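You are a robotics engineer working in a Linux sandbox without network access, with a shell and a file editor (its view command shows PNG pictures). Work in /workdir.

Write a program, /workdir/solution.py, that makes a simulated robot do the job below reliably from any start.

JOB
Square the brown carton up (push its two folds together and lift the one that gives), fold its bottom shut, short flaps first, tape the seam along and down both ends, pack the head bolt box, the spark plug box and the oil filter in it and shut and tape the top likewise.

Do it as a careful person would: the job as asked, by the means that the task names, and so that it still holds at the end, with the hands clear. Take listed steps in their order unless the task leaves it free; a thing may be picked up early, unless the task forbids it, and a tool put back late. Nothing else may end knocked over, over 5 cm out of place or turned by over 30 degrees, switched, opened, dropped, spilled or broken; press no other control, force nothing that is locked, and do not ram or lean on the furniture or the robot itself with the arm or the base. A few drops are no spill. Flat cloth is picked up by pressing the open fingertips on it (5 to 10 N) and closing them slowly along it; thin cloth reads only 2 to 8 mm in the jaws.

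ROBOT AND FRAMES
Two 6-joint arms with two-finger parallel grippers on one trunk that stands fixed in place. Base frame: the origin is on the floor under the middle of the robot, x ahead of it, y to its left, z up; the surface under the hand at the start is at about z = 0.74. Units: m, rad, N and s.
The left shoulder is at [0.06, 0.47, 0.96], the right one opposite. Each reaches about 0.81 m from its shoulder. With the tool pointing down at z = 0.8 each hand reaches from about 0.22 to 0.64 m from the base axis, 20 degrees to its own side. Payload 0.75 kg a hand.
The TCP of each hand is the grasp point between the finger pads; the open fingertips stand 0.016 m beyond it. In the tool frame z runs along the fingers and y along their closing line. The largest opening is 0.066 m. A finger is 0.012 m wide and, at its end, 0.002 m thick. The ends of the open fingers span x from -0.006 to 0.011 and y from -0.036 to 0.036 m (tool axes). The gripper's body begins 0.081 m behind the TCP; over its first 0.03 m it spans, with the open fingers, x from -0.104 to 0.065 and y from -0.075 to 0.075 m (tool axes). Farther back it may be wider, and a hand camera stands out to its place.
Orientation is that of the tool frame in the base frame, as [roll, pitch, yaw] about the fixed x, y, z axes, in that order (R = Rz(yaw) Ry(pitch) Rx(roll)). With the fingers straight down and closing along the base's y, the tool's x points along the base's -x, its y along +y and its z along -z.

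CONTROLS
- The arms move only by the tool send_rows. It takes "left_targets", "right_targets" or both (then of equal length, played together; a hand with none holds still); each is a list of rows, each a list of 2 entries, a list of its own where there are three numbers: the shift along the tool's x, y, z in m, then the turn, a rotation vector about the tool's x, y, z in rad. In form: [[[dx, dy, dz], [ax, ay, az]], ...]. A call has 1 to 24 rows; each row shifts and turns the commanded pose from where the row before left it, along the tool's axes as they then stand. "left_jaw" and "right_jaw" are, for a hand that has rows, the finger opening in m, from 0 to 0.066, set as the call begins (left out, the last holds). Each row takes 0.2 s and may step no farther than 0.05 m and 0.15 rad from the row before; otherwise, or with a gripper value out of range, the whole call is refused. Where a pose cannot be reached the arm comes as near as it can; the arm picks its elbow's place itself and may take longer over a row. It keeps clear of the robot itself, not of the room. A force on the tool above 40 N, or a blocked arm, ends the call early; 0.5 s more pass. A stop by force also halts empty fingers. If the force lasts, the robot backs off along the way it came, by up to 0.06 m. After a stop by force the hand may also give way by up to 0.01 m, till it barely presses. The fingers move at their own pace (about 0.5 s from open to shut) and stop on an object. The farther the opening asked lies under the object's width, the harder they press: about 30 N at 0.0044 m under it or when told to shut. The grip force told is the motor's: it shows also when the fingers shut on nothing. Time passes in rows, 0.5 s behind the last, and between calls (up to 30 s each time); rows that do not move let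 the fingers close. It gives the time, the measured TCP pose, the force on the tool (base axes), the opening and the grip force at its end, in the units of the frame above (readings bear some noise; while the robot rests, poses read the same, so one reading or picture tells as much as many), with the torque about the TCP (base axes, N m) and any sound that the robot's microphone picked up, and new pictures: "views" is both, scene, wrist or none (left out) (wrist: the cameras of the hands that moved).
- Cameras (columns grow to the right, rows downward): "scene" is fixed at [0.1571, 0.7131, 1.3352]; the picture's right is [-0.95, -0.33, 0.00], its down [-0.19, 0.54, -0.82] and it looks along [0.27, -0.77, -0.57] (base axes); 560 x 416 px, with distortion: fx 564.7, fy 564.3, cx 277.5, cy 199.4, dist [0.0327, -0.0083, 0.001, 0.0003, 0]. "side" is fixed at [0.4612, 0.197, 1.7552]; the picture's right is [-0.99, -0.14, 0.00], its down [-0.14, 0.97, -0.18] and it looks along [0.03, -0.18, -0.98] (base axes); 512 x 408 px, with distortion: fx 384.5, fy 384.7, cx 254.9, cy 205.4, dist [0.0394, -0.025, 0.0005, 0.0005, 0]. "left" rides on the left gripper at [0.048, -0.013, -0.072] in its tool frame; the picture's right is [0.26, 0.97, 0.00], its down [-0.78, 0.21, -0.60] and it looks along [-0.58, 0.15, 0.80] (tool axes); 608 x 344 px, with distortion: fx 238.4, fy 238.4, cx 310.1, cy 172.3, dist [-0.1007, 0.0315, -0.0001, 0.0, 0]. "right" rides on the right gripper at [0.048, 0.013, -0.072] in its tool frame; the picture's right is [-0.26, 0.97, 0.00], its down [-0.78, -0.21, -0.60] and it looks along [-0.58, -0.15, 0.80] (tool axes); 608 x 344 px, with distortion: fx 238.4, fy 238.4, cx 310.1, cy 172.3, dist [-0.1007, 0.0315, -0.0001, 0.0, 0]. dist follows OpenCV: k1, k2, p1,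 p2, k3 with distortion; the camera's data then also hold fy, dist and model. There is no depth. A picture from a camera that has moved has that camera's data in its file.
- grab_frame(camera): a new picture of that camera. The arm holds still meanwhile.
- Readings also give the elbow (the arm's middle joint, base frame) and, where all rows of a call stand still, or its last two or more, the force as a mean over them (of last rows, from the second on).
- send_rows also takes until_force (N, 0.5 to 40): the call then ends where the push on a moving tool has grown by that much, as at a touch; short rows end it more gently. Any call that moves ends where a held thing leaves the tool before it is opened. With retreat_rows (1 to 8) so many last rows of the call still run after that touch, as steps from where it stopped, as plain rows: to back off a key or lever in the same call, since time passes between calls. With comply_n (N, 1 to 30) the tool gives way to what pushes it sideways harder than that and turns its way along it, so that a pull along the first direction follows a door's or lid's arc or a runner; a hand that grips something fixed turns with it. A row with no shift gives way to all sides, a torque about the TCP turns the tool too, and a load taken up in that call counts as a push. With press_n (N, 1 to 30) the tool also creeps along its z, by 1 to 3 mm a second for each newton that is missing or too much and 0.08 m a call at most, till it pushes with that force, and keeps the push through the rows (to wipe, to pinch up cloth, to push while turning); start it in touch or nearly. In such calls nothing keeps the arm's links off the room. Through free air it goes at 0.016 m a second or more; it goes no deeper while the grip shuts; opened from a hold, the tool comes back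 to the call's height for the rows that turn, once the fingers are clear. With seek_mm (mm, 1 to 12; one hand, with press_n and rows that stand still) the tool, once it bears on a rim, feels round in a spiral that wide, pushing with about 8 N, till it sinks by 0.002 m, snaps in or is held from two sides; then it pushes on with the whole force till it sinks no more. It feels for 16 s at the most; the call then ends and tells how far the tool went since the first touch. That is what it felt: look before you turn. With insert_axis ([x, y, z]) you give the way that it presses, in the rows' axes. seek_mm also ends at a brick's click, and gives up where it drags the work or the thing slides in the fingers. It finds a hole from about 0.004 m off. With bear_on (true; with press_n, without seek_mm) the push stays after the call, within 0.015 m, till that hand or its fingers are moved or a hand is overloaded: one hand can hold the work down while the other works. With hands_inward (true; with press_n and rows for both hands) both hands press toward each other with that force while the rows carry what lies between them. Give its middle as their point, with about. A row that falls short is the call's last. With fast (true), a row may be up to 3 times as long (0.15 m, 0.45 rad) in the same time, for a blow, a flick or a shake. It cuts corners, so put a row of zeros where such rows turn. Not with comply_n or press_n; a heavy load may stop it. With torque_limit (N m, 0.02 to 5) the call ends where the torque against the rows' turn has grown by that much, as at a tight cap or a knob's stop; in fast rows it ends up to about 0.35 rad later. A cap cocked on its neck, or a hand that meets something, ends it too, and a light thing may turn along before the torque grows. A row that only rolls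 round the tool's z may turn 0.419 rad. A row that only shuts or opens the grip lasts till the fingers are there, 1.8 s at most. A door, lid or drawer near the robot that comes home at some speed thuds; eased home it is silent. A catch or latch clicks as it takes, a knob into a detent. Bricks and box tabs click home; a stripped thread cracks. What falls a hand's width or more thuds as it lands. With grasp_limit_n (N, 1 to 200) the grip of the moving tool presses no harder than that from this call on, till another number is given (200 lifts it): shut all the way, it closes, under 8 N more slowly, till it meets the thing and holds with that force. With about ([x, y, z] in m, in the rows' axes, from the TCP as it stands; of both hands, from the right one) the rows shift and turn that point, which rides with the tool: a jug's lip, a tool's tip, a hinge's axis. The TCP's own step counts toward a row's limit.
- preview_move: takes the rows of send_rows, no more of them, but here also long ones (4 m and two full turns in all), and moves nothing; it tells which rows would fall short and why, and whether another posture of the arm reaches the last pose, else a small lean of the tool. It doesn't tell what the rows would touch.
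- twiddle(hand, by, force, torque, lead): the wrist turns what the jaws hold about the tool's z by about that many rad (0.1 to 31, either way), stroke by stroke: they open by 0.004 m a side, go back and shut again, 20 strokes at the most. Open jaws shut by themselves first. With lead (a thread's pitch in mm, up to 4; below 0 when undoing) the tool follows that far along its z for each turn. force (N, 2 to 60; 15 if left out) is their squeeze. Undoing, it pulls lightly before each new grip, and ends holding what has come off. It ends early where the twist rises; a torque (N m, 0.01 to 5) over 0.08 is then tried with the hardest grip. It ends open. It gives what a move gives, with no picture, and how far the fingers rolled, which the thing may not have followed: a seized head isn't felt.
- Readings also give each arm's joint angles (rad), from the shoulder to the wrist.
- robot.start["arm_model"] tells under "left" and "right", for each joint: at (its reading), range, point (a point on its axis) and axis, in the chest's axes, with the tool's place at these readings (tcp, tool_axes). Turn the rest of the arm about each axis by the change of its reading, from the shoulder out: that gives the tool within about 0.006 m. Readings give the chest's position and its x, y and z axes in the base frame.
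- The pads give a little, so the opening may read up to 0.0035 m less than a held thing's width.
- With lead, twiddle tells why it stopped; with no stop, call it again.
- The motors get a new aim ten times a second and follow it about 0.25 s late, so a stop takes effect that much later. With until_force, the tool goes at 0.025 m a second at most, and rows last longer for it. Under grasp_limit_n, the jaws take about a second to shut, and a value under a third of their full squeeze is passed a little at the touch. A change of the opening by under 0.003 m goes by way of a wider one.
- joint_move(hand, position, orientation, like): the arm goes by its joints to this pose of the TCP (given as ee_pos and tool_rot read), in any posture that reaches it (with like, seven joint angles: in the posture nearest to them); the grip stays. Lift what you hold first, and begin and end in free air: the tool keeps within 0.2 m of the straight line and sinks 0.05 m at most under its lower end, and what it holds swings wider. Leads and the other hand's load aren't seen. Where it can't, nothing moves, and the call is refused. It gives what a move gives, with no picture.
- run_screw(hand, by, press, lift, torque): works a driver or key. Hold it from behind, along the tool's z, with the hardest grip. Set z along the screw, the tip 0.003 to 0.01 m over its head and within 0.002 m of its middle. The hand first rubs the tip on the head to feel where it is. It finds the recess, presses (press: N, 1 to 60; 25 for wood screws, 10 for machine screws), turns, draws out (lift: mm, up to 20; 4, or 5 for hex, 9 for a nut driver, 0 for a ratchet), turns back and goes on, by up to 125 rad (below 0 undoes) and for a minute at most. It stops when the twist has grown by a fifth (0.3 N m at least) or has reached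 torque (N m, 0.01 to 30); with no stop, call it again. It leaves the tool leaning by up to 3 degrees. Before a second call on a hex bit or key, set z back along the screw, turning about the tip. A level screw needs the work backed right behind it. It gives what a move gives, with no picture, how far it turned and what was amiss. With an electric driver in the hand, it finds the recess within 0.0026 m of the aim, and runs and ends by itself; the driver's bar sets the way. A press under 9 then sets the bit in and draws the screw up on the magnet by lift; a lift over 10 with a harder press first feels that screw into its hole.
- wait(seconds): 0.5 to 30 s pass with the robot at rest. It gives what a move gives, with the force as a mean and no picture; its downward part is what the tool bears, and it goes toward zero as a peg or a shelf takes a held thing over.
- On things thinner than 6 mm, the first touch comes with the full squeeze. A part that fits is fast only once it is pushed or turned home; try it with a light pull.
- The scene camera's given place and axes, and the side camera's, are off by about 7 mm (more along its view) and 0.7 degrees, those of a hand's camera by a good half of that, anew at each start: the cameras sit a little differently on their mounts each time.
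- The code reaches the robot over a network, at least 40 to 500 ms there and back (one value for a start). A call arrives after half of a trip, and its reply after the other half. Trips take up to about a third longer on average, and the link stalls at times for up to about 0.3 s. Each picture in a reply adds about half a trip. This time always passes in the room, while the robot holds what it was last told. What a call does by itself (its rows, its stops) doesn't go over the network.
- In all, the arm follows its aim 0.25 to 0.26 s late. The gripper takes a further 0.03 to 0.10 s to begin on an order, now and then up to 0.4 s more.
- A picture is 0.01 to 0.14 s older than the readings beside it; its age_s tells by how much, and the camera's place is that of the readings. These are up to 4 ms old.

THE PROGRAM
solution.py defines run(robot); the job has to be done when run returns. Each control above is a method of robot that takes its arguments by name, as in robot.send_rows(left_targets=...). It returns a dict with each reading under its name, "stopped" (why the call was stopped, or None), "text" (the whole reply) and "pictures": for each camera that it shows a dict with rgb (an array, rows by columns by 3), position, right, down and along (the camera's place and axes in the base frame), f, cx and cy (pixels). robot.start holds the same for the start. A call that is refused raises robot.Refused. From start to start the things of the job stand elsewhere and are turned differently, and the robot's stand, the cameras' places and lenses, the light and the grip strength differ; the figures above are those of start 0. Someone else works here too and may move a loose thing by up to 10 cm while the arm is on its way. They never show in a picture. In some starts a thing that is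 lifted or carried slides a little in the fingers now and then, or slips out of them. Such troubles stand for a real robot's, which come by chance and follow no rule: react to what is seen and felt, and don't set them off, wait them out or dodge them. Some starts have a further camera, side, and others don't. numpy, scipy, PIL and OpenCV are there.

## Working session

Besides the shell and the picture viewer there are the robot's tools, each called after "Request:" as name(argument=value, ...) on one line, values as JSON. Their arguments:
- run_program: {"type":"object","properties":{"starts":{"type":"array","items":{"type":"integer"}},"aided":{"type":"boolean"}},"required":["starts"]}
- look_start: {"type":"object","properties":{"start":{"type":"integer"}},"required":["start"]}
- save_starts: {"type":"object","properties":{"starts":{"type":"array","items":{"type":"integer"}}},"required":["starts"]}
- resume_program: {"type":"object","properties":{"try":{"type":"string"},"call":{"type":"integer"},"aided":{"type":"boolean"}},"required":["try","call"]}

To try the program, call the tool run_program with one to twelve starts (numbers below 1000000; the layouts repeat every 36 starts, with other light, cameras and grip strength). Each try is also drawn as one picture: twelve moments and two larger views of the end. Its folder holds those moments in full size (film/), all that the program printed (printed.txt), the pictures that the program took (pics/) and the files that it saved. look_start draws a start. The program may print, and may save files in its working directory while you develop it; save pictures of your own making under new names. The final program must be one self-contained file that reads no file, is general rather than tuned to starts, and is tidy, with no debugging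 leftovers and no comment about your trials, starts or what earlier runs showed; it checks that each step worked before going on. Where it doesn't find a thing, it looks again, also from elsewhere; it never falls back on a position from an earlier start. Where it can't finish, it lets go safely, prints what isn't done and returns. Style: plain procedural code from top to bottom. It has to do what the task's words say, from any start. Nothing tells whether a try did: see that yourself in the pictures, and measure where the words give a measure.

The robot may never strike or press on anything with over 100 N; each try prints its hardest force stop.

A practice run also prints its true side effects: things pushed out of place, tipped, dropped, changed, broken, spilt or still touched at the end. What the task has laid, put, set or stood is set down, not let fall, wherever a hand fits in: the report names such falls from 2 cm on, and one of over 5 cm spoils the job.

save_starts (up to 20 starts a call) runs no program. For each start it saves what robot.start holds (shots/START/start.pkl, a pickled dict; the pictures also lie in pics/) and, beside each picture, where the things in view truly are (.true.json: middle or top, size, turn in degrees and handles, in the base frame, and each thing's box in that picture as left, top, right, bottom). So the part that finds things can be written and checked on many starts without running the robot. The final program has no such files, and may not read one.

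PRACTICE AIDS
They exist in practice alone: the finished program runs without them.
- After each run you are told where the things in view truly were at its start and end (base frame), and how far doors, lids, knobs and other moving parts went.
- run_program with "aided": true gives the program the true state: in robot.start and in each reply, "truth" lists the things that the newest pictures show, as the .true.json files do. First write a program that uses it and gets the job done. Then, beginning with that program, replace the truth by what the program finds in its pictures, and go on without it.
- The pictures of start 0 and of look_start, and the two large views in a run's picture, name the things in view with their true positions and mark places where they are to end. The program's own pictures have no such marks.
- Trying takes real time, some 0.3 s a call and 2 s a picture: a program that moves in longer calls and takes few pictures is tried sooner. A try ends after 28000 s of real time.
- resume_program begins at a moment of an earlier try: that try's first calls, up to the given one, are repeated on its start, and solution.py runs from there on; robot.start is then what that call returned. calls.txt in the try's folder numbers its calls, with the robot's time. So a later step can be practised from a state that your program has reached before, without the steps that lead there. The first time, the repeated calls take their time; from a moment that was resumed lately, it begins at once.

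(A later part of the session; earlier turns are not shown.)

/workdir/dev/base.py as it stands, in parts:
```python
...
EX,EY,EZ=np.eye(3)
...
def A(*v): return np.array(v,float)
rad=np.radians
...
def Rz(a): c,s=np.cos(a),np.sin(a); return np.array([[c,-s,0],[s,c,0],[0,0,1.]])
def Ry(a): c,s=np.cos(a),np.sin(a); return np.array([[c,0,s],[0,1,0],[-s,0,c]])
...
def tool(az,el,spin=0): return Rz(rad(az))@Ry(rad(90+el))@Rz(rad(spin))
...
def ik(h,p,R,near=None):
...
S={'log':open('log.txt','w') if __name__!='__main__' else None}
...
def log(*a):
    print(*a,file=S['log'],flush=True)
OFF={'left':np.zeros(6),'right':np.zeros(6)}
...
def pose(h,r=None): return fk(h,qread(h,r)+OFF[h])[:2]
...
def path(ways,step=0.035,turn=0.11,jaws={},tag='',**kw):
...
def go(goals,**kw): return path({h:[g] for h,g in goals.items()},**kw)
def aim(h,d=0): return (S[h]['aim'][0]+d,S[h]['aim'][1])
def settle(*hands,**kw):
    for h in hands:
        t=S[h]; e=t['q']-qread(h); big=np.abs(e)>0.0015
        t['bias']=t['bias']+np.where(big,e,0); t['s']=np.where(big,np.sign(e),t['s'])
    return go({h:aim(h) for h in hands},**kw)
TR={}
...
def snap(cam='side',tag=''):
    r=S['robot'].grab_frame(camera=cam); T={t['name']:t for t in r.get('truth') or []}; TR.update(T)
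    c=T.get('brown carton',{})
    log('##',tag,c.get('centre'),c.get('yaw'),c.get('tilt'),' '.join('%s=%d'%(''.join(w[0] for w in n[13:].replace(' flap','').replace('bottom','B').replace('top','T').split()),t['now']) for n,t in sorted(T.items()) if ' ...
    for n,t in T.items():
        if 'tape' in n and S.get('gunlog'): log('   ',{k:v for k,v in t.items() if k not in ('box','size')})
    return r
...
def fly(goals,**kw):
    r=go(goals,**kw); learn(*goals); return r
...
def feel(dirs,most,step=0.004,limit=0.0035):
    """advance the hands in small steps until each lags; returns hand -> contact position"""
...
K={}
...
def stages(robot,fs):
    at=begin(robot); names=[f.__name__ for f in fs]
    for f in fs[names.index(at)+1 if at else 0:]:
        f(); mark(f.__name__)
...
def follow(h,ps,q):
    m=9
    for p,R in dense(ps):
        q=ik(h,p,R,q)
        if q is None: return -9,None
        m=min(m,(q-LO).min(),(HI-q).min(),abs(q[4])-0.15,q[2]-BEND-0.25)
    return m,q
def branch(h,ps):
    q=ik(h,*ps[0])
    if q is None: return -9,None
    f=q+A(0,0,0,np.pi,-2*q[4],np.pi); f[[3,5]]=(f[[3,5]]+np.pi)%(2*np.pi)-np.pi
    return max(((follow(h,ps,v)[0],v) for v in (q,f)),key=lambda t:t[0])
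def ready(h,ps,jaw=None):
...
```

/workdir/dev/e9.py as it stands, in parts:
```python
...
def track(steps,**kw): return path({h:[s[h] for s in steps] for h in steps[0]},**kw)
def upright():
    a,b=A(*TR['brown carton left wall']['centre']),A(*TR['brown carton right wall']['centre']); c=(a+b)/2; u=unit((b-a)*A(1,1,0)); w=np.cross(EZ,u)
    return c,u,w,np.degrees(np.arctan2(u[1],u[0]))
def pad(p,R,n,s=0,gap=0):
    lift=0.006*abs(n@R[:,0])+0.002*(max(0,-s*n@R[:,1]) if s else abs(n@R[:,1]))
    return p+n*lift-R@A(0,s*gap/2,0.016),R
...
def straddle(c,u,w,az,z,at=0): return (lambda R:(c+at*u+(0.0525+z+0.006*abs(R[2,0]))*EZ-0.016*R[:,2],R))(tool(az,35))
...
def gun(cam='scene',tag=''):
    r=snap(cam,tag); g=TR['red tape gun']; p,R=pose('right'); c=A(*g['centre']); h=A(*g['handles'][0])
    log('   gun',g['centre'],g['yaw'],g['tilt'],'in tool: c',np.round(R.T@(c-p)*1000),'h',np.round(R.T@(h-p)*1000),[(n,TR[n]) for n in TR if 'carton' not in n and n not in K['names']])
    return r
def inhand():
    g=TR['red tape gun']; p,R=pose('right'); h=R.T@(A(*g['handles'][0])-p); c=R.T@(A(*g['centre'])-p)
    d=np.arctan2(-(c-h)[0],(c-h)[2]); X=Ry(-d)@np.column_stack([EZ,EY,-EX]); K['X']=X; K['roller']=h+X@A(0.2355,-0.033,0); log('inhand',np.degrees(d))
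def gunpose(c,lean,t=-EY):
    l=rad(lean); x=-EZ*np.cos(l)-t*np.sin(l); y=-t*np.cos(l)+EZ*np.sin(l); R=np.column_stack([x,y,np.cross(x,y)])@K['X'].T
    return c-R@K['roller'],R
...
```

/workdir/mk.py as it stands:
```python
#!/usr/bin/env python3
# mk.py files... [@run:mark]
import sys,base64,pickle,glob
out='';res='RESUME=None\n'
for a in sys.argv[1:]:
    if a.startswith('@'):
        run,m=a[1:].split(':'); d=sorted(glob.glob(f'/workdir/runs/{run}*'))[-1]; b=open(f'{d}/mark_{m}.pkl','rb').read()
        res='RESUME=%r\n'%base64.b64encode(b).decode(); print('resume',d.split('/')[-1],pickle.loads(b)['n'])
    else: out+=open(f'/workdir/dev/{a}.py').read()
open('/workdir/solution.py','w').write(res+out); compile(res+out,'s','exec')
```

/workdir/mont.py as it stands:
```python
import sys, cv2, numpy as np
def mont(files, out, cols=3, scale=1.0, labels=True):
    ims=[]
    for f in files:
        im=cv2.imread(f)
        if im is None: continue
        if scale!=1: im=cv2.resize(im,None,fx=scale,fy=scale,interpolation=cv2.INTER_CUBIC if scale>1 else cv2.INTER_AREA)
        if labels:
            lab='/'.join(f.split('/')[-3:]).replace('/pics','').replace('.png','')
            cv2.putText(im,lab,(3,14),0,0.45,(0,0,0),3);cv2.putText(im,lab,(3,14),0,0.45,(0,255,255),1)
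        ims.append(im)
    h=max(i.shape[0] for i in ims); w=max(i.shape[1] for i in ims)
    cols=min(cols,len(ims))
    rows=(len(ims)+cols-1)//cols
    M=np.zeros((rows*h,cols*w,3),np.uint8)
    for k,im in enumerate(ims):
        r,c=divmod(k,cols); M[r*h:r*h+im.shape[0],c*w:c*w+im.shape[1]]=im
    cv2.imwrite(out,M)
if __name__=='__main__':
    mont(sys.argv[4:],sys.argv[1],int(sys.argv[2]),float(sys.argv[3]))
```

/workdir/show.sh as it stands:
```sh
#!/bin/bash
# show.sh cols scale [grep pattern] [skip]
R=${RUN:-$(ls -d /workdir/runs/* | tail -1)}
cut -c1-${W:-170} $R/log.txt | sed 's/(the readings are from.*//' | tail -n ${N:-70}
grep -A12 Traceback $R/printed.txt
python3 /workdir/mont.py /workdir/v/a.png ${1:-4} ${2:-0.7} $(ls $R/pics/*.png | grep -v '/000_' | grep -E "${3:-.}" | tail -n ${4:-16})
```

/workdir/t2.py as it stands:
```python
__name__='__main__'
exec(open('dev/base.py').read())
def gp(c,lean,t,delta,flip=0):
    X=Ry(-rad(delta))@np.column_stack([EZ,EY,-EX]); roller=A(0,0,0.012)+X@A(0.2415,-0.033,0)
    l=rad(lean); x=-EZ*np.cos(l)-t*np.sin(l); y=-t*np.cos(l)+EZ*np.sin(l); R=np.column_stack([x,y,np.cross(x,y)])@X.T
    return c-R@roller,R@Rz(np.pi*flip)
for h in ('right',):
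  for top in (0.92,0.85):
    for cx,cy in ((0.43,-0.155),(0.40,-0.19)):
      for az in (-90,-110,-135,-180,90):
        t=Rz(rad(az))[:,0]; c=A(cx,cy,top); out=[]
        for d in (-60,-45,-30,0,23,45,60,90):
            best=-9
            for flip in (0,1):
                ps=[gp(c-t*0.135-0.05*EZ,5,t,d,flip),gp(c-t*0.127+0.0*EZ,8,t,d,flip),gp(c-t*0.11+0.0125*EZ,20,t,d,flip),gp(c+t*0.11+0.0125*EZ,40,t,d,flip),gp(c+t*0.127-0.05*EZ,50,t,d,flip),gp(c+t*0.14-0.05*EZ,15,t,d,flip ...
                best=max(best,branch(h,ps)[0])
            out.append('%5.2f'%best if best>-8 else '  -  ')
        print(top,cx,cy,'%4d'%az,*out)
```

Request:
resume_program(try="039_start24", call=79, aided=true)

```text
start 24: the program ran to its end; ended at 173 s after 30 calls; force stops 0; side effects: parts carton back bottom is still touched; parts carton front bottom is still touched; picture: runs/040_start24/film.png
truly, at the start (base frame, m): brown carton middle [0.418, -0.036, 0.742], turned -90.0 degrees; head bolt box middle [0.532, 0.33, 0.763], turned -78.0 degrees; brown carton inside top [0.373, -0.036, 0.818], turned -90.0 degrees; spark plug box middle [0.454, 0.313, 0.761], turned -78.0 degrees; oil filter middle [0.376, 0.297, 0.775], turned -78.0 degrees; order board middle [0.449, 0.312, 0.749], turned -78.0 degrees; brown carton left bottom flap middle [0.333, -0.001, 0.748], turned to 0.0 degrees (shut 90.0, open 0.0); brown carton front bottom flap middle [0.329, -0.036, 0.742], turned to 0.0 degrees (shut 90.0, open 0.0); brown carton left wall middle [0.418, -0.001, 0.748], turned to 2.0 degrees (shut 90.0, open 0.0); brown carton back bottom flap middle [0.329, -0.186, 0.751], turned to 0.0 degrees (shut 90.0, open 0.0); brown carton back wall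 middle [0.418, -0.186, 0.751], turned to 178.0 degrees (shut 90.0, open 0.0); brown carton left top flap middle [0.503, -0.001, 0.748], turned to 0.0 degrees (shut 90.0, open 0.0); brown carton front top flap middle [0.507, -0.036, 0.742], turned to 0.0 degrees (shut 90.0, open 0.0); brown carton back top flap middle [0.507, -0.186, 0.751], turned to 0.0 degrees (shut 90.0, open 0.0); red tape gun middle [0.448, -0.42, 0.769], turned 0.0 degrees
truly, at the end (base frame, m): brown carton middle [0.346, -0.144, 0.866], turned -93.0 degrees; head bolt box middle [0.532, 0.33, 0.763], turned -78.0 degrees; brown carton inside top [0.423, -0.148, 0.911], turned -93.0 degrees; spark plug box middle [0.454, 0.313, 0.761], turned -78.0 degrees; oil filter middle [0.376, 0.297, 0.775], turned -78.0 degrees; brown carton front bottom flap middle [0.384, -0.146, 0.917], turned to 90.3 degrees (shut 90.0, open 0.0); brown carton back bottom flap middle [0.461, -0.155, 0.917], turned to 90.3 degrees (shut 90.0, open 0.0); brown carton left bottom flap middle [0.425, -0.076, 0.909], turned to 96.5 degrees (shut 90.0, open 0.0); brown carton right bottom flap middle [0.42, -0.224, 0.913], turned to 90.0 degrees (shut 90.0, open 0.0); brown carton back wall middle [0.499, -0.157, 0.866], turned to 91.9 degrees (shut 90.0, open 0.0); brown carton left wall middle [0.429, -0.038, 0.866], turned to 88.1 degrees (shut 90.0, open 0.0); brown carton right wall middle [0.417, -0.262, 0.866], turned to 88.1 degrees (shut 90.0, open 0.0); brown carton front top flap middle [0.347, -0.144, 0.778], turned to 1.1 degrees (shut 90.0, open 0.0); brown carton back top flap middle [0.499, -0.157, 0.778], turned to 0.5 degrees (shut 90.0, open 0.0); brown carton left top flap middle [0.429, -0.038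, 0.781], turned to -0.0 degrees (shut 90.0, open 0.0); brown carton right top flap middle [0.416, -0.262, 0.781], turned to 0.2 degrees (shut 90.0, open 0.0)
truly, parts that move: brown carton left bottom flap turns from 90 (shut) to 0 (open) degrees: 0 at the start, 0 to 158.6 on the way, 96.5 at the end; brown carton front bottom flap turns from 90 (shut) to 0 (open) degrees: 0 at the start, 0 to 90.6 on the way, 90.3 at the end; brown carton left wall turns from 90 (shut) to 0 (open) degrees: 2 at the start, 2 to 90.5 on the way, 88.1 at the end; brown carton back bottom flap turns from 90 (shut) to 0 (open) degrees: 0 at the start, 0 to 90.4 on the way, 90.3 at the end; brown carton back wall turns from 90 (shut) to 0 (open) degrees: 178 at the start, 89.5 to 178 on the way, 91.9 at the end; brown carton left top flap turns from 90 (shut) to 0 (open) degrees: 0 at the start, 0 to 0 on the way, -0 at the end; brown carton front top flap turns from 90 (shut) to 0 (open) degrees: 0 at the start, -0.1 to 1.9 on the way, 1.1 at the end; brown carton back top flap turns from 90 (shut) to 0 (open) degrees: 0 at the start, -0.5 to 1.5 on the way, 0.5 at the end
```

```bash
cd /workdir && N=120 W=150 ./show.sh 5 0.65 . 10 | grep -v '^  File\|^    ' 
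```

```text
ready left 0.39 0.39 [67. 30. 59.  4. 43. 71.]
 l t 130.5 at [ 0.309 -0.132  1.048] err [ -1   1 -10] rot [ 1.4 -0.3 -0.2] F [-2  6  1] gap 0.0
ready right 0.23 0.23 [18. 42. 39. 48. 91. 19.]
 r t 132.4 at [ 0.547 -0.163  1.043] err [  1  -5 -14] rot [-2.1  1.  -0.8] F [-18  -6  -5] gap 0.0
 l t 133.6 at [ 0.316 -0.13   0.987] err [ 1  3 -2] rot [0.4 0.4 0.3] F [ 1 -4  5] gap 0.0
 r t 133.6 at [ 0.541 -0.157  0.993] err [2 1 4] rot [ 0.6 -0.1 -0. ] F [19  6  2] gap 0.0
 l t 134.5 at [ 0.314 -0.135  0.991] err [-1 -2  1] rot [-0.5 -0.4 -0.5] F [-6 14 -1] gap 0.0
 r t 134.5 at [ 0.539 -0.158  0.986] err [ 0 -1 -3] rot [-0.4 -0.   0.3] F [19  5  2] gap 0.0
## near [0.351, -0.142, 0.866] -90.0 90 bB=0 bT=0 bw=92 fB=0 fT=0 lB=99 lT=0 lw=87 rB=99 rT=0 rw=87
 l t 136.3 at [ 0.355 -0.144  0.988] err [-17 -10   3] rot [-0.7  0.1 -1.7] F [-16  16  -1] gap 0.0
 r t 136.3 at [ 0.489 -0.162  0.988] err [ 6 -5  3] rot [-0.1 -0.7 -0.7] F [19  4  2] gap 0.0
## 30 [0.346, -0.143, 0.866] -93.0 90 bB=18 bT=0 bw=92 fB=14 fT=0 lB=96 lT=0 lw=88 rB=86 rT=0 rw=88
 l t 137.8 at [ 0.387 -0.143  0.973] err [-11 -10  10] rot [-1.2 -0.6 -1.3] F [-13  14   2] gap 0.0
 r t 137.8 at [ 0.46  -0.159  0.972] err [ 4 -2  9] rot [ 0.5 -1.  -0.6] F [15  3  4] gap 0.0
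## 60 [0.348, -0.144, 0.866] -93.0 90 bB=49 bT=1 bw=91 fB=49 fT=0 lB=96 lT=0 lw=88 rB=88 rT=0 rw=88
 l t 139.3 at [ 0.394 -0.141  0.945] err [-3 -7 13] rot [-1.8 -1.2 -0.5] F [ 2 -6  9] gap 0.0
 r t 139.3 at [ 0.46  -0.156  0.939] err [2 0 8] rot [ 0.8 -0.8 -0.3] F [4 1 9] gap 0.0
 l t 140.1 at [ 0.399 -0.134  0.936] err [2 0 4] rot [-0.3  0.1 -0. ] F [-1  0  9] gap 0.0
 r t 140.1 at [ 0.458 -0.157  0.931] err [0 0 0] rot [ 0.   0.1 -0.1] F [ 5  1 10] gap 0.0
feel l t 141.0 at [ 0.4   -0.134  0.935] err [3 0 7] rot [-0.7 -0.1  0.3] F [ 4 -7 13] gap 0.0
feel r t 141.0 at [ 0.456 -0.156  0.928] err [-1  1 -1] rot [-0.2  0.3  0. ] F [ 0 -1  9] gap 0.0
feel r t 141.8 at [ 0.457 -0.156  0.928] err [-1  1  2] rot [0.1 0.1 0.2] F [ 5  0 13] gap 0.0
## both [0.346, -0.144, 0.866] -93.0 90 bB=90 bT=0 bw=91 fB=90 fT=1 lB=96 lT=0 lw=88 rB=90 rT=0 rw=88
##  [0.346, -0.144, 0.866] -93.0 90 bB=90 bT=0 bw=91 fB=90 fT=1 lB=96 lT=0 lw=88 rB=90 rT=0 rw=88
MARK shut 95
 r t 160.2 at [ 0.475 -0.158  0.997] err [-2  0 -8] rot [-1.4  0.7  0.7] F [ 1  0 -5] gap 0.0
 l t 160.2 at [ 0.381 -0.129  0.997] err [  4   4 -12] rot [1.5 0.5 0.1] F [ 0  1 -6] gap 0.0
## free [0.346, -0.144, 0.866] -93.0 90 bB=53 bT=0 bw=91 fB=53 fT=1 lB=96 lT=0 lw=88 rB=88 rT=0 rw=88
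 r t 161.6 at [ 0.474 -0.26   1.026] err [ 2 -2  0] rot [ 0.3 -0.4 -0.3] F [14  3  1] gap 0.0
ready left 0.12 0.12 [ 57.  35.  65.  12.  25. -15.]
 l t 164.7 at [ 0.419 -0.11   1.003] err [ 0 -2  1] rot [-0.   0.2  0.2] F [ 10 -17   0] gap 0.0659
 l t 165.6 at [ 0.419 -0.108  0.989] err [0 1 2] rot [-0.  -0.3  0. ] F [ 1 -4  5] gap 0.0659
## over [0.346, -0.144, 0.866] -93.0 90 bB=53 bT=0 bw=91 fB=53 fT=1 lB=96 lT=0 lw=88 rB=88 rT=0 rw=88
 l t 167.6 at [ 0.421 -0.11   0.948] err [ 2 -2 14] rot [-1.5 -0.5  0.1] F [ 2 -3 10] gap 0.0659
 l t 168.5 at [ 0.419 -0.109  0.94 ] err [0 0 6] rot [-0.6 -0.3  0.2] F [ 4 -3 11] gap 0.0659
## down [0.346, -0.144, 0.866] -93.0 90 bB=89 bT=0 bw=91 fB=88 fT=1 lB=96 lT=0 lw=88 rB=89 rT=0 rw=88
 l t 170.5 at [ 0.412 -0.138  0.939] err [-1 -1  4] rot [-0.3 -0.9 -0.4] F [-4 13  8] gap 0.0659
feel l t 171.4 at [ 0.412 -0.14   0.939] err [-1 -3  7] rot [-0.5 -1.4 -0.5] F [  5 -14  14] gap 0.0659
feel l t 172.2 at [ 0.412 -0.14   0.939] err [-1 -3 10] rot [-0.8 -1.6 -0.5] F [ 3 -9 15] gap 0.0659
## pressed [0.346, -0.144, 0.866] -93.0 90 bB=90 bT=0 bw=91 fB=90 fT=1 lB=96 lT=0 lw=88 rB=90 rT=0 rw=88
##  [0.346, -0.144, 0.866] -93.0 90 bB=90 bT=0 bw=91 fB=90 fT=1 lB=96 lT=0 lw=88 rB=90 rT=0 rw=88
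MARK held 109
```

View /workdir/v/a.png

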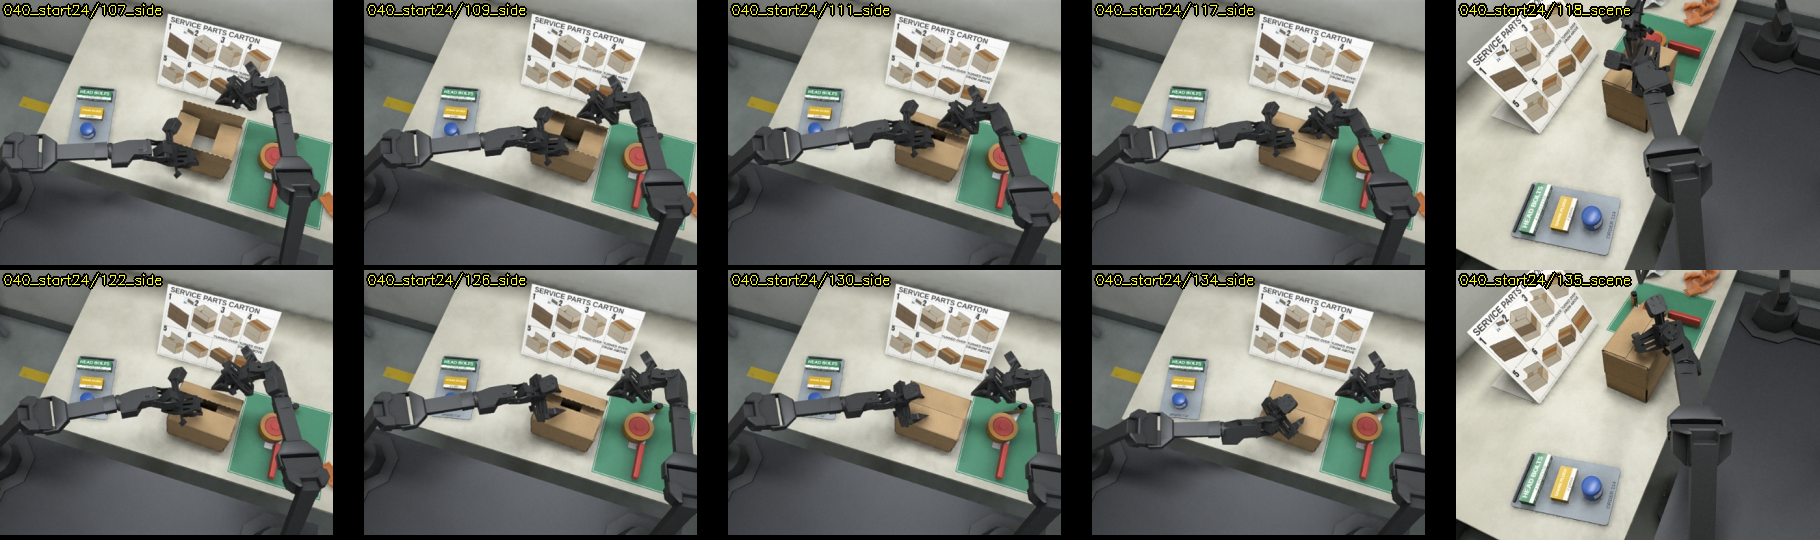

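```bash
cd /workdir
cat > dev/e10.py <<'E'
def both(tag): gun('scene',tag); S['robot'].grab_frame(camera='side')
def started():
    c,u,w,yaw=K['c']; top=c+0.0525*EZ; r=0.0125
    G=lambda a,z,lean: gunpose(top+a*u+z*EZ,lean,u)
    seq=[G(-0.165,0.05,5),G(-0.16,-0.05,5),G(-0.114,-0.05,5),G(-0.114,0,8),G(0.11,0.01,40),G(0.13,-0.05,50)]
    log(follow('right',[aim('right')]+seq,S['right']['q']+OFF['right'])[0])
    fly({'right':G(0.2,0.10,25)}); fly({'right':G(0.15,0.13,35)}); 
    fly({'right':G(-0.15,0.19,35)}); fly({'right':G(-0.17,0.10,20)}); fly({'right':seq[0]}); gun('side'); inhand()
    fly({'right':G(-0.145,-0.05,5)},step=0.02); settle('right'); both('near')
    go({'right':G(-0.114-r+0.008,-0.05,5)},step=0.004); both('touch')
    go({'right':G(-0.114-r+0.008,-0.004,5)},step=0.005); both('up')
    path({'right':[G(-0.114-(r-0.006)*np.cos(a),(r-0.006)*np.sin(a),5+5*a) for a in rad(A(30,60,90))]+[G(-0.10,r-0.006,15)]},step=0.005); both('over')
def laid():
    c,u,w,yaw=K['c']; top=c+0.0525*EZ; r=0.0125
    G=lambda a,z,lean: gunpose(top+a*u+z*EZ,lean,u)
    p,R=aim('left'); path({'left':[(p-0.02*R[:,2]+0.02*EZ,R),(p-0.12*R[:,2]+0.02*EZ,R)]},step=0.02); both('left gone')
    go({'right':G(0.0,r-0.006,30)},step=0.008); both('mid')
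    go({'right':G(0.09,r-0.006,42)},step=0.008); both('end')
def run(robot): stages(robot,[held,armed,started,laid])
E
python3 mk.py base e9 e10 @040:held
```

```text
resume 040_start24 109
```

Request:
resume_program(try="040_start24", call=109, aided=true)

```text
start 24: the program crashed; ended at 196 s after 15 calls; force stops 0; side effects: parts carton back bottom is still touched; parts carton front bottom is still touched; tape gun is still touched; picture: runs/041_start24/film.png
truly, at the start (base frame, m): brown carton middle [0.418, -0.036, 0.742], turned -90.0 degrees; head bolt box middle [0.532, 0.33, 0.763], turned -78.0 degrees; brown carton inside top [0.373, -0.036, 0.818], turned -90.0 degrees; spark plug box middle [0.454, 0.313, 0.761], turned -78.0 degrees; oil filter middle [0.376, 0.297, 0.775], turned -78.0 degrees; order board middle [0.449, 0.312, 0.749], turned -78.0 degrees; brown carton left bottom flap middle [0.333, -0.001, 0.748], turned to 0.0 degrees (shut 90.0, open 0.0); brown carton front bottom flap middle [0.329, -0.036, 0.742], turned to 0.0 degrees (shut 90.0, open 0.0); brown carton left wall middle [0.418, -0.001, 0.748], turned to 2.0 degrees (shut 90.0, open 0.0); brown carton back bottom flap middle [0.329, -0.186, 0.751], turned to 0.0 degrees (shut 90.0, open 0.0); brown carton back wall middle [0.418, -0.186, 0.751], turned to 178.0 degrees (shut 90.0, open 0.0); brown carton left top flap middle [0.503, -0.001, 0.748], turned to 0.0 degrees (shut 90.0, open 0.0); brown carton front top flap middle [0.507, -0.036, 0.742], turned to 0.0 degrees (shut 90.0, open 0.0); brown carton back top flap middle [0.507, -0.186, 0.751], turned to 0.0 degrees (shut 90.0, open 0.0); red tape gun middle [0.448, -0.42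, 0.769], turned 0.0 degrees
truly, at the end (base frame, m): brown carton middle [0.346, -0.144, 0.866], turned -93.0 degrees; head bolt box middle [0.532, 0.33, 0.763], turned -78.0 degrees; brown carton inside top [0.423, -0.148, 0.911], turned -93.0 degrees; spark plug box middle [0.454, 0.313, 0.761], turned -78.0 degrees; oil filter middle [0.376, 0.297, 0.775], turned -78.0 degrees; brown carton front bottom flap middle [0.384, -0.146, 0.917], turned to 90.3 degrees (shut 90.0, open 0.0); brown carton back bottom flap middle [0.461, -0.155, 0.917], turned to 90.3 degrees (shut 90.0, open 0.0); brown carton left bottom flap middle [0.425, -0.076, 0.909], turned to 96.5 degrees (shut 90.0, open 0.0); brown carton right bottom flap middle [0.42, -0.224, 0.913], turned to 90.0 degrees (shut 90.0, open 0.0); brown carton back wall middle [0.499, -0.157, 0.866], turned to 91.9 degrees (shut 90.0, open 0.0); brown carton left wall middle [0.429, -0.038, 0.866], turned to 88.1 degrees (shut 90.0, open 0.0); brown carton right wall middle [0.417, -0.262, 0.866], turned to 88.1 degrees (shut 90.0, open 0.0); red tape gun middle [0.41, -0.341, 1.193], turned 88.0 degrees; brown carton front top flap middle [0.347, -0.144, 0.778], turned to 1.1 degrees (shut 90.0, open 0.0); brown carton back top flap middle [0.499, -0.157, 0.778], turned to 0.4 degrees (shut 90.0, open 0.0); brown carton left top flap middle [0.429, -0.038, 0.781], turned to -0.0 degrees (shut 90.0, open 0.0)
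truly, parts that move: brown carton left bottom flap turns from 90 (shut) to 0 (open) degrees: 0 at the start, 0 to 99.7 on the way, 96.5 at the end; brown carton front bottom flap turns from 90 (shut) to 0 (open) degrees: 0 at the start, 0 to 90.6 on the way, 90.3 at the end; brown carton left wall turns from 90 (shut) to 0 (open) degrees: 2 at the start, 2 to 88.4 on the way, 88.1 at the end; brown carton back bottom flap turns from 90 (shut) to 0 (open) degrees: 0 at the start, 0 to 90.4 on the way, 90.3 at the end; brown carton back wall turns from 90 (shut) to 0 (open) degrees: 178 at the start, 91.6 to 178 on the way, 91.9 at the end; brown carton left top flap turns from 90 (shut) to 0 (open) degrees: 0 at the start, 0 to 0 on the way, -0 at the end; brown carton front top flap turns from 90 (shut) to 0 (open) degrees: 0 at the start, -0.1 to 1.9 on the way, 1.1 at the end; brown carton back top flap turns from 90 (shut) to 0 (open) degrees: 0 at the start, -0.5 to 1.5 on the way, 0.4 at the end
Traceback (most recent call last):
  File "solution.py", line 278, in run
    def run(robot): stages(robot,[held,armed,started,laid])
                    ~~~~~~^^^^^^^^^^^^^^^^^^^^^^^^^^^^^^^^^
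  File "solution.py", line 165, in stages
    f(); mark(f.__name__)
    ~^^
  File "solution.py", line 267, in started
    fly({'right':G(-0.15,0.19,35)}); fly({'right':G(-0.17,0.10,20)}); fly({'right':seq[0]}); gun('side'); inhand()
    ~~~^^^^^^^^^^^^^^^^^^^^^^^^^^^^
  File "solution.py", line 128, in fly
    r=go(goals,**kw); learn(*goals); return r
  File "solution.py", line 106, in go
    def go(goals,**kw): return path({h:[g] for h,g in goals.items()},**kw)
                               ~~~~^^^^^^^^^^^^^^^^^^^^^^^^^^^^^^^^^^^^^^^
  File "solution.py", line 82, in path
    if q is None: log('UNREACHABLE',h,np.round(P[h][i][0],3)); raise RuntimeError('reach')
                                                               ^^^^^^^^^^^^^^^^^^^^^^^^^^^
RuntimeError: reach
```

```bash
cd /workdir && N=120 W=150 ./show.sh 4 0.85 'side|scene' 14 | grep -v '^  File\|^    ' 
```

```text
 r t 174.1 at [ 0.472 -0.356  1.075] err [ 0  2 -1] rot [-0.1  0.3 -0.2] F [ 0  1 -6] gap 0.0
ready right 0.39 0.39 [  6. -13. 110.  -0.  83.   6.]
 r t 176.4 at [ 0.347 -0.443  1.033] err [-1 -1  4] rot [ 0.2 -0.3 -0.2] F [9 1 4] gap 0.0659
 r t 178.3 at [ 0.346 -0.441  0.828] err [-2  1 -1] rot [-0.3  0.2  0.3] F [2 0 5] gap 0.0659
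 r t 179.8 at [ 0.349 -0.44   0.778] err [ 1  2 -1] rot [0.  0.1 0.4] F [4 2 4] gap 0.0659
 r t 181.2 at [ 0.348 -0.441  0.777] err [ 0  1 -2] rot [ 0.1 -0.1  0.3] F [5 2 5] gap 0.0216
##  [0.346, -0.144, 0.866] -93.0 90 bB=90 bT=0 bw=91 fB=90 fT=1 lB=96 lT=0 lw=88 rB=90 rw=88
   gun [0.448, -0.424, 0.769] -1.0 0 in tool: c [-100.   16.    8.] h [-6. -0.  8.] []
 r t 187.3 at [ 0.526 -0.446  1.049] err [ -2  -4 -10] rot [-0.1  1.1 -0. ] F [-16   0 -11] gap 0.0216
##  [0.346, -0.144, 0.866] -93.0 90 bB=90 bT=0 bw=91 fB=90 fT=1 lB=96 lT=0 lw=88 rB=90 rw=88
   gun [0.575, -0.427, 0.95] -1.0 62 in tool: c [-51.  19.  98.] h [-5.  2. 16.] []
TEXT ["right hand out of reach, approached as far as the arm can: row 11 (row 11: the arm can't take that pose from this posture; short by 0.009 m and
 r t 190.4 at [ 0.519 -0.445  1.049] err [ -1  -5 -11] rot [-0.4  6.7 -0.9] F [12  1 -3] gap 0.0216
##  [0.346, -0.144, 0.866] -93.0 90 bB=90 bT=0 bw=91 fB=90 fT=1 lB=96 lT=0 lw=88 rB=90 rw=88
   gun [0.586, -0.428, 0.953] 0.0 57 in tool: c [ 52.  19. 105.] h [ 9.  1. 22.] []
 r t 192.2 at [ 0.515 -0.437  1.064] err [-5  3  4] rot [ 0.2 -1.   0.8] F [-10   0  -8] gap 0.0216
##  [0.346, -0.144, 0.866] -93.0 90 bB=90 bT=0 bw=91 fB=90 fT=1 lB=96 lT=0 lw=88 rB=90 rw=88
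   gun [0.548, -0.417, 0.954] 4.0 76 in tool: c [ 51.  19. 103.] h [ 6.  1. 22.] []
inhand -29.114472490086914
MARK armed 122
-9
 r t 194.5 at [ 0.398 -0.435  1.264] err [-4 -6 -1] rot [-0.3 -0.4 -0.1] F [ -7   2 -14] gap 0.0216
 r t 195.8 at [ 0.401 -0.422  1.277] err [-2 -1 -1] rot [-0.2  0.5  0.5] F [-3  2 -8] gap 0.0216
UNREACHABLE right [ 0.417 -0.155  1.331]
Traceback (most recent call last):
```

View /workdir/v/a.png

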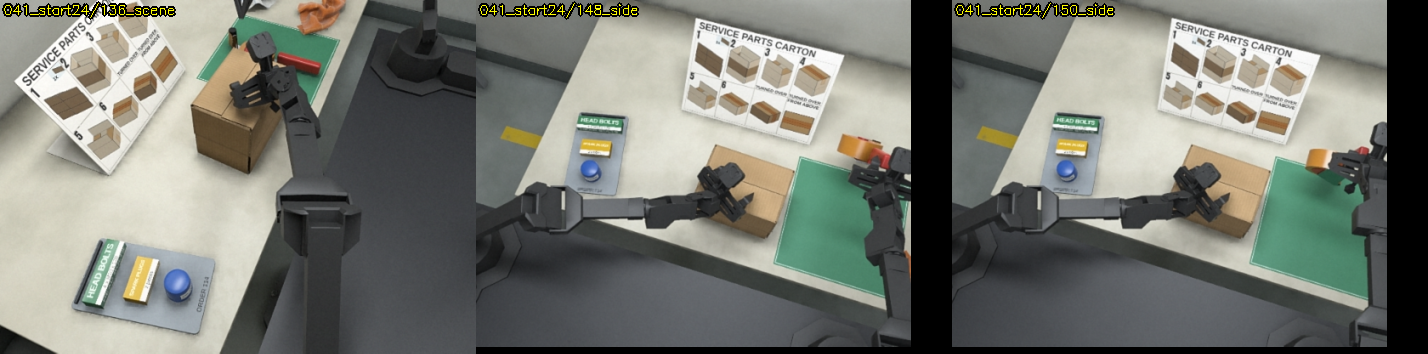

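```bash
cd /workdir && python3 - <<'E'
s=open('t2.py').read()
s=s.replace("((0.43,-0.155),(0.40,-0.19))","((0.43,-0.155),(0.43,-0.20),(0.40,-0.17))").replace("(-90,-110,-135,-180,90)","(105,120,135,150,165)").replace("(-60,-45,-30,0,23,45,60,90)","(30,40,50,60,70,80,90)").replace("0.05*EZ,50","0.04*EZ,45")
open('t2.py','w').write(s)
E
python3 t2.py
```

```text
0.92 0.43 -0.155  105   -     -     -     -     -    0.20  0.33
0.92 0.43 -0.155  120   -     -    0.13  0.23  0.02 -0.11  0.18
0.92 0.43 -0.155  135  0.23  0.59  0.61  0.34  0.07 -0.08  0.21
0.92 0.43 -0.155  150  0.29  0.58  0.53  0.27  0.00 -0.01  0.25
0.92 0.43 -0.155  165   -    0.23  0.41  0.14 -0.11  0.01  0.29
0.92 0.43 -0.2  105   -     -     -    0.04  0.01  0.05  0.22
0.92 0.43 -0.2  120   -    0.21  0.52  0.29  0.11 -0.10  0.17
0.92 0.43 -0.2  135  0.54  0.75  0.59  0.33  0.06 -0.06  0.22
0.92 0.43 -0.2  150  0.42  0.66  0.51  0.25 -0.02 -0.03  0.24
0.92 0.43 -0.2  165 -0.00  0.36  0.42  0.16 -0.13 -0.06  0.31
0.92 0.4 -0.17  105   -     -     -     -    0.17  0.20  0.33
0.92 0.4 -0.17  120   -     -    0.34  0.24  0.03 -0.12  0.17
0.92 0.4 -0.17  135  0.39  0.66  0.61  0.35  0.08 -0.09  0.20
0.92 0.4 -0.17  150  0.54  0.77  0.54  0.29  0.02 -0.05  0.23
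0.92 0.4 -0.17  165  0.24  0.51  0.46  0.20 -0.07 -0.05  0.21
0.85 0.43 -0.155  105   -     -     -     -    0.16  0.32  0.41
0.85 0.43 -0.155  120   -     -    0.26  0.01 -0.10  0.14  0.44
0.85 0.43 -0.155  135  0.58  0.62  0.39  0.12 -0.12  0.17  0.47
0.85 0.43 -0.155  150  0.69  0.56  0.30  0.03 -0.05  0.24  0.53
0.85 0.43 -0.155  165  0.42  0.44  0.17 -0.09  0.01  0.29  0.42
0.85 0.43 -0.2  105   -     -     -    0.04  0.05  0.21  0.48
0.85 0.43 -0.2  120  0.08  0.49  0.29  0.12 -0.10  0.14  0.44
0.85 0.43 -0.2  135  0.70  0.63  0.36  0.10 -0.10  0.18  0.49
0.85 0.43 -0.2  150  0.78  0.53  0.28  0.02 -0.05  0.24  0.51
0.85 0.43 -0.2  165  0.54  0.44  0.18 -0.11 -0.03  0.24  0.27
0.85 0.4 -0.17  105   -     -     -     -    0.18  0.33  0.48
0.85 0.4 -0.17  120   -    0.19  0.26  0.02 -0.10  0.14  0.44
0.85 0.4 -0.17  135  0.61  0.60  0.39  0.12 -0.13  0.16  0.47
0.85 0.4 -0.17  150  0.81  0.57  0.31  0.05 -0.06  0.22  0.52
0.85 0.4 -0.17  165  0.66  0.48  0.22 -0.06 -0.02  0.25  0.35
```

```bash
cd /workdir
cat > t3.py <<'E'
exec(open('t2.py').read().split("for h in")[0])
for top in (0.92,0.85):
  for az in (125,135,145):
    t=Rz(rad(az))[:,0]; c=A(0.42,-0.155,top)
    for d in (28,38):
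      for flip in (0,1):
        ps=[gp(c-t*0.135-0.05*EZ,5,t,d,flip),gp(c-t*0.127+0.0*EZ,8,t,d,flip),gp(c-t*0.11+0.0125*EZ,20,t,d,flip),gp(c+t*0.11+0.0125*EZ,40,t,d,flip),gp(c+t*0.127-0.05*EZ,50,t,d,flip),gp(c+t*0.14-0.05*EZ,15,t,d,flip)]
        m,q=branch('right',ps)
        if q is not None and m>-8: print(top,az,d,flip,round(m,2),np.degrees(q).round(),np.degrees(follow('right',ps[:5],q)[1]).round())
E
python3 t3.py
```

```text
0.92 135 28 0 -0.57 [ 22.  11.  68.   7.  73. 155.] [ 92.  45.  37. -56. 104. 202.]
0.92 135 28 1 0.13 [ 22.  11.  68.   7.  73. -25.] [ 92.  45.  37. -56. 104.  22.]
0.92 135 38 0 -0.69 [ 20.   5.  80.  14.  59. 150.] [ 93.  35.  58. -59.  91. 211.]
0.92 135 38 1 0.53 [ 20.   5.  80.  14.  59. -30.] [ 93.  35.  58. -59.  91.  31.]
0.92 145 28 0 -0.61 [ 21.  18.  59.  12.  78. 145.] [ 96.  26.  70. -55.  92. 210.]
0.92 145 28 1 0.4 [ 21.  18.  59.  12.  78. -35.] [ 96.  26.  70. -55.  92.  30.]
0.92 145 38 0 -0.72 [ 19.  11.  72.  20.  64. 138.] [ 97.  20.  82. -61.  81. 216.]
0.92 145 38 1 0.67 [ 19.  11.  72.  20.  64. -42.] [ 97.  20.  82. -61.  81.  36.]
0.85 125 38 0 -0.86 [ 22.  -0. 100.   6.  42. 162.] [ 89.  57.  31. -60.  98. 209.]
0.85 125 38 1 0.09 [ 22.  -0. 100.   6.  42. -18.] [ 89.  57.  31. -60.  98.  29.]
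0.85 135 28 0 -0.73 [ 22.  10.  83.   8.  60. 153.] [ 92.  45.  51. -54.  96. 213.]
0.85 135 28 1 0.44 [ 22.  10.  83.   8.  60. -27.] [ 92.  45.  51. -54.  96.  33.]
0.85 135 38 0 -0.86 [ 20.   5.  93.  16.  46. 145.] [ 93.  37.  67. -60.  85. 221.]
0.85 135 38 1 0.57 [ 20.   5.  93.  16.  46. -35.] [ 93.  37.  67. -60.  85.  41.]
0.85 145 28 0 -0.78 [ 21.  16.  75.  13.  64. 142.] [ 96.  29.  78. -55.  85. 220.]
0.85 145 28 1 0.71 [ 21.  16.  75.  13.  64. -38.] [ 96.  29.  78. -55.  85.  40.]
0.85 145 38 0 -0.91 [ 19.  11.  85.  23.  52. 133.] [ 97.  24.  90. -63.  76. 227.]
0.85 145 38 1 0.65 [ 19.  11.  85.  23.  52. -47.] [ 97.  24.  90. -63.  76.  47.]
```

```bash
cd /workdir
cat > dev/e11.py <<'E'
def ends(c,yaw,half,el=35):
    u=Rz(rad(yaw))[:,0]
    return {h:pad(c-s*half*u,tool(yaw+90-90*s,el),-s*u) for h,s in (('left',1),('right',-1))}
def turned():
    c,u,w,yaw=upright(); c1=c+0.02*EZ; c2=A(0.42,-0.15,c1[2])
    fly({'right':aim('right',0.08*EZ+0.02*w),'left':aim('left',0.08*EZ-0.02*w)},step=0.015)
    fly({'right':aim('right',0.02*EZ+0.14*u),'left':aim('left',0.02*EZ-0.14*u)})
    seq=[ends(c1+0.12*EZ,yaw,0.16),ends(c1,yaw,0.135),ends(c1,yaw,0.107)]+[ends(c1+(c2-c1)*t+0.015*EZ,yaw+(-45-yaw)*t,0.107) for t in np.linspace(0,1,7)]+[ends(c2-0.002*EZ,-45,0.107),ends(c2,-45,0.135)]
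    for h in ('left','right'): ready(h,[s[h] for s in seq],0.066)
    fly(seq[1]); go(seq[2],step=0.006); snap('side','held'); track(seq[3:-2],step=0.015); snap('side','turned'); go(seq[-2],step=0.006); go(seq[-1],step=0.006)
    fly({h:aim(h,0.12*EZ) for h in seq[0]}); snap('side','free')
def held():
    c,u,w,yaw=upright(); K['c']=c,u,w,yaw
    seq=[straddle(c,u,w,yaw-30,z,-0.03) for z in (0.09,0.055,0.002)]
    ready('left',seq,0.066); fly({'left':seq[1]}); go({'left':seq[2]},step=0.01); settle('left')
    feel({'left':-EZ},0.02,step=0.003,limit=0.004); snap('side','pressed')
def inhand():
    g=TR['red tape gun']; p,R=pose('right'); h=R.T@(A(*g['handles'][0])-p); c=R.T@(A(*g['centre'])-p)
    d=np.arctan2((c-h)[0],(c-h)[2]); X=Rz(np.pi)@Ry(-d)@np.column_stack([EZ,EY,-EX]); K['X']=X; K['roller']=h+X@A(0.2355,-0.033,0); log('inhand',np.degrees(d))
def armed():
    K['names']=list(TR); g=TR['red tape gun']; Gr=Rz(rad(g['yaw'])); Gp=A(*g['centre'])
    p=Gp+Gr@A(-0.10,-0.017,0.010)
    for off in (0,3,-3,6,-6,9,-9):
        R=tool(g['yaw']+off,90,180)
        if abs(ik('right',p,R)[5])<2.97: break
    ready('right',[(p+0.25*EZ,R),(p,R)],0.066)
    fly({'right':(p+0.05*EZ,R)})
    fly({'right':(p,R)},step=0.015)
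    go({'right':aim('right')},jaws={'right':0}); S['r']=S['robot'].wait(seconds=1); gun('right')
    path({'right':[(p+Gr@A(0.12*(1-np.cos(a)),0,0.30*np.sin(a)),Rz(rad(g['yaw']))@Ry(rad(10)*np.sin(a))@Rz(-rad(g['yaw']))@R) for a in rad(np.arange(10,91,10))]},step=0.025); gun('side'); inhand()
def both(tag): gun('scene',tag); S['robot'].grab_frame(camera='side')
def G(a,z,lean):
    c,u,w,yaw=K['c']; return gunpose(c-a*u+(0.0525+z)*EZ,lean,-u)
def near():
    r=0.0125; p,R=aim('right'); q=S['right']['q']; goal=G(-0.17,0.0,5); d=ik('right',*goal)[5]-q[5]; log(np.degrees(q).round(),np.degrees(d))
    path({'right':[(p,R@Rz(d*t)) for t in (0.2,0.4,0.6,0.8)]})
    fly({'right':goal}); gun('side'); inhand()
    fly({'right':G(-0.145,-0.05,5)},step=0.02); settle('right'); both('near')
def started():
    r=0.0125
    go({'right':G(-0.114-r+0.008,-0.05,5)},step=0.004); both('touch')
    go({'right':G(-0.114-r+0.008,-0.004,5)},step=0.005); both('up')
    path({'right':[G(-0.114-(r-0.006)*np.cos(a),(r-0.006)*np.sin(a),5+5*a) for a in rad(A(30,60,90))]+[G(-0.07,r-0.006,12)]},step=0.005); both('over')
def laid():
    r=0.0125
    p,R=aim('left'); path({'left':[(p-0.02*R[:,2]+0.02*EZ,R),(p-0.16*R[:,2]+0.02*EZ,R)]},step=0.02); both('left gone')
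    go({'right':G(0.0,r-0.006,30)},step=0.008); both('mid')
    go({'right':G(0.09,r-0.006,42)},step=0.008); both('end')
def run(robot): stages(robot,[shut,turned,held,armed,near,started,laid])
E
python3 mk.py base e9 e11 @040:shut
```

```text
resume 040_start24 95
```

Request:
resume_program(try="040_start24", call=95, aided=true)

```text
start 24: the program crashed; ended at 179 s after 11 calls; force stops 0; side effects: none; picture: runs/042_start24/film.png
truly, at the start (base frame, m): brown carton middle [0.418, -0.036, 0.742], turned -90.0 degrees; head bolt box middle [0.532, 0.33, 0.763], turned -78.0 degrees; brown carton inside top [0.373, -0.036, 0.818], turned -90.0 degrees; spark plug box middle [0.454, 0.313, 0.761], turned -78.0 degrees; oil filter middle [0.376, 0.297, 0.775], turned -78.0 degrees; order board middle [0.449, 0.312, 0.749], turned -78.0 degrees; brown carton left bottom flap middle [0.333, -0.001, 0.748], turned to 0.0 degrees (shut 90.0, open 0.0); brown carton front bottom flap middle [0.329, -0.036, 0.742], turned to 0.0 degrees (shut 90.0, open 0.0); brown carton left wall middle [0.418, -0.001, 0.748], turned to 2.0 degrees (shut 90.0, open 0.0); brown carton back bottom flap middle [0.329, -0.186, 0.751], turned to 0.0 degrees (shut 90.0, open 0.0); brown carton back wall middle [0.418, -0.186, 0.751], turned to 178.0 degrees (shut 90.0, open 0.0); brown carton left top flap middle [0.503, -0.001, 0.748], turned to 0.0 degrees (shut 90.0, open 0.0); brown carton front top flap middle [0.507, -0.036, 0.742], turned to 0.0 degrees (shut 90.0, open 0.0); brown carton back top flap middle [0.507, -0.186, 0.751], turned to 0.0 degrees (shut 90.0, open 0.0); red tape gun middle [0.448, -0.42, 0.769], turned 0.0 degrees
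truly, at the end (base frame, m): brown carton middle [0.356, -0.196, 0.866], turned -50.0 degrees; head bolt box middle [0.532, 0.33, 0.763], turned -78.0 degrees; brown carton inside top [0.415, -0.146, 0.911], turned -50.0 degrees; spark plug box middle [0.454, 0.313, 0.761], turned -78.0 degrees; oil filter middle [0.376, 0.297, 0.775], turned -78.0 degrees; brown carton right wall middle [0.489, -0.233, 0.866], turned to 88.2 degrees (shut 90.0, open 0.0); brown carton left wall middle [0.344, -0.062, 0.866], turned to 88.2 degrees (shut 90.0, open 0.0); brown carton right bottom flap middle [0.465, -0.203, 0.914], turned to 88.5 degrees (shut 90.0, open 0.0); brown carton left bottom flap middle [0.367, -0.092, 0.909], turned to 96.1 degrees (shut 90.0, open 0.0); brown carton right top flap middle [0.488, -0.233, 0.782], turned to 0.2 degrees (shut 90.0, open 0.0); brown carton left top flap middle [0.344, -0.062, 0.782], turned to -0.0 degrees (shut 90.0, open 0.0); brown carton back bottom flap middle [0.453, -0.119, 0.94], turned to 52.6 degrees (shut 90.0, open 0.0); brown carton back wall middle [0.476, -0.1, 0.866], turned to 91.8 degrees (shut 90.0, open 0.0); brown carton front bottom flap middle [0.379, -0.176, 0.94], turned to 52.8 degrees (shut 90.0, open 0.0); brown carton back top flap middle [0.475, -0.1, 0.778], turned to 1.4 degrees (shut 90.0, open 0.0); brown carton front top flap middle [0.356, -0.196, 0.778], turned to -0.4 degrees (shut 90.0, open 0.0)
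truly, parts that move: brown carton left bottom flap turns from 90 (shut) to 0 (open) degrees: 0 at the start, 0 to 99.7 on the way, 96.1 at the end; brown carton front bottom flap turns from 90 (shut) to 0 (open) degrees: 0 at the start, 0 to 90.6 on the way, 52.8 at the end; brown carton left wall turns from 90 (shut) to 0 (open) degrees: 2 at the start, 2 to 90 on the way, 88.2 at the end; brown carton back bottom flap turns from 90 (shut) to 0 (open) degrees: 0 at the start, 0 to 90.4 on the way, 52.6 at the end; brown carton back wall turns from 90 (shut) to 0 (open) degrees: 178 at the start, 90.1 to 178 on the way, 91.8 at the end; brown carton left top flap turns from 90 (shut) to 0 (open) degrees: 0 at the start, 0 to 0 on the way, -0 at the end; brown carton front top flap turns from 90 (shut) to 0 (open) degrees: 0 at the start, -1 to 1.9 on the way, -0.4 at the end; brown carton back top flap turns from 90 (shut) to 0 (open) degrees: 0 at the start, -0.5 to 2.2 on the way, 1.4 at the end
Traceback (most recent call last):
  File "solution.py", line 308, in run
    def run(robot): stages(robot,[shut,turned,held,armed,near,started,laid])
                    ~~~~~~^^^^^^^^^^^^^^^^^^^^^^^^^^^^^^^^^^^^^^^^^^^^^^^^^^
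  File "solution.py", line 165, in stages
    f(); mark(f.__name__)
    ~^^
  File "solution.py", line 270, in turned
    fly({h:aim(h,0.12*EZ) for h in seq[0]}); snap('side','free')
    ~~~^^^^^^^^^^^^^^^^^^^^^^^^^^^^^^^^^^^^
  File "solution.py", line 128, in fly
    r=go(goals,**kw); learn(*goals); return r
  File "solution.py", line 106, in go
    def go(goals,**kw): return path({h:[g] for h,g in goals.items()},**kw)
                               ~~~~^^^^^^^^^^^^^^^^^^^^^^^^^^^^^^^^^^^^^^^
  File "solution.py", line 82, in path
    if q is None: log('UNREACHABLE',h,np.round(P[h][i][0],3)); raise RuntimeError('reach')
                                                               ^^^^^^^^^^^^^^^^^^^^^^^^^^^
RuntimeError: reach
```

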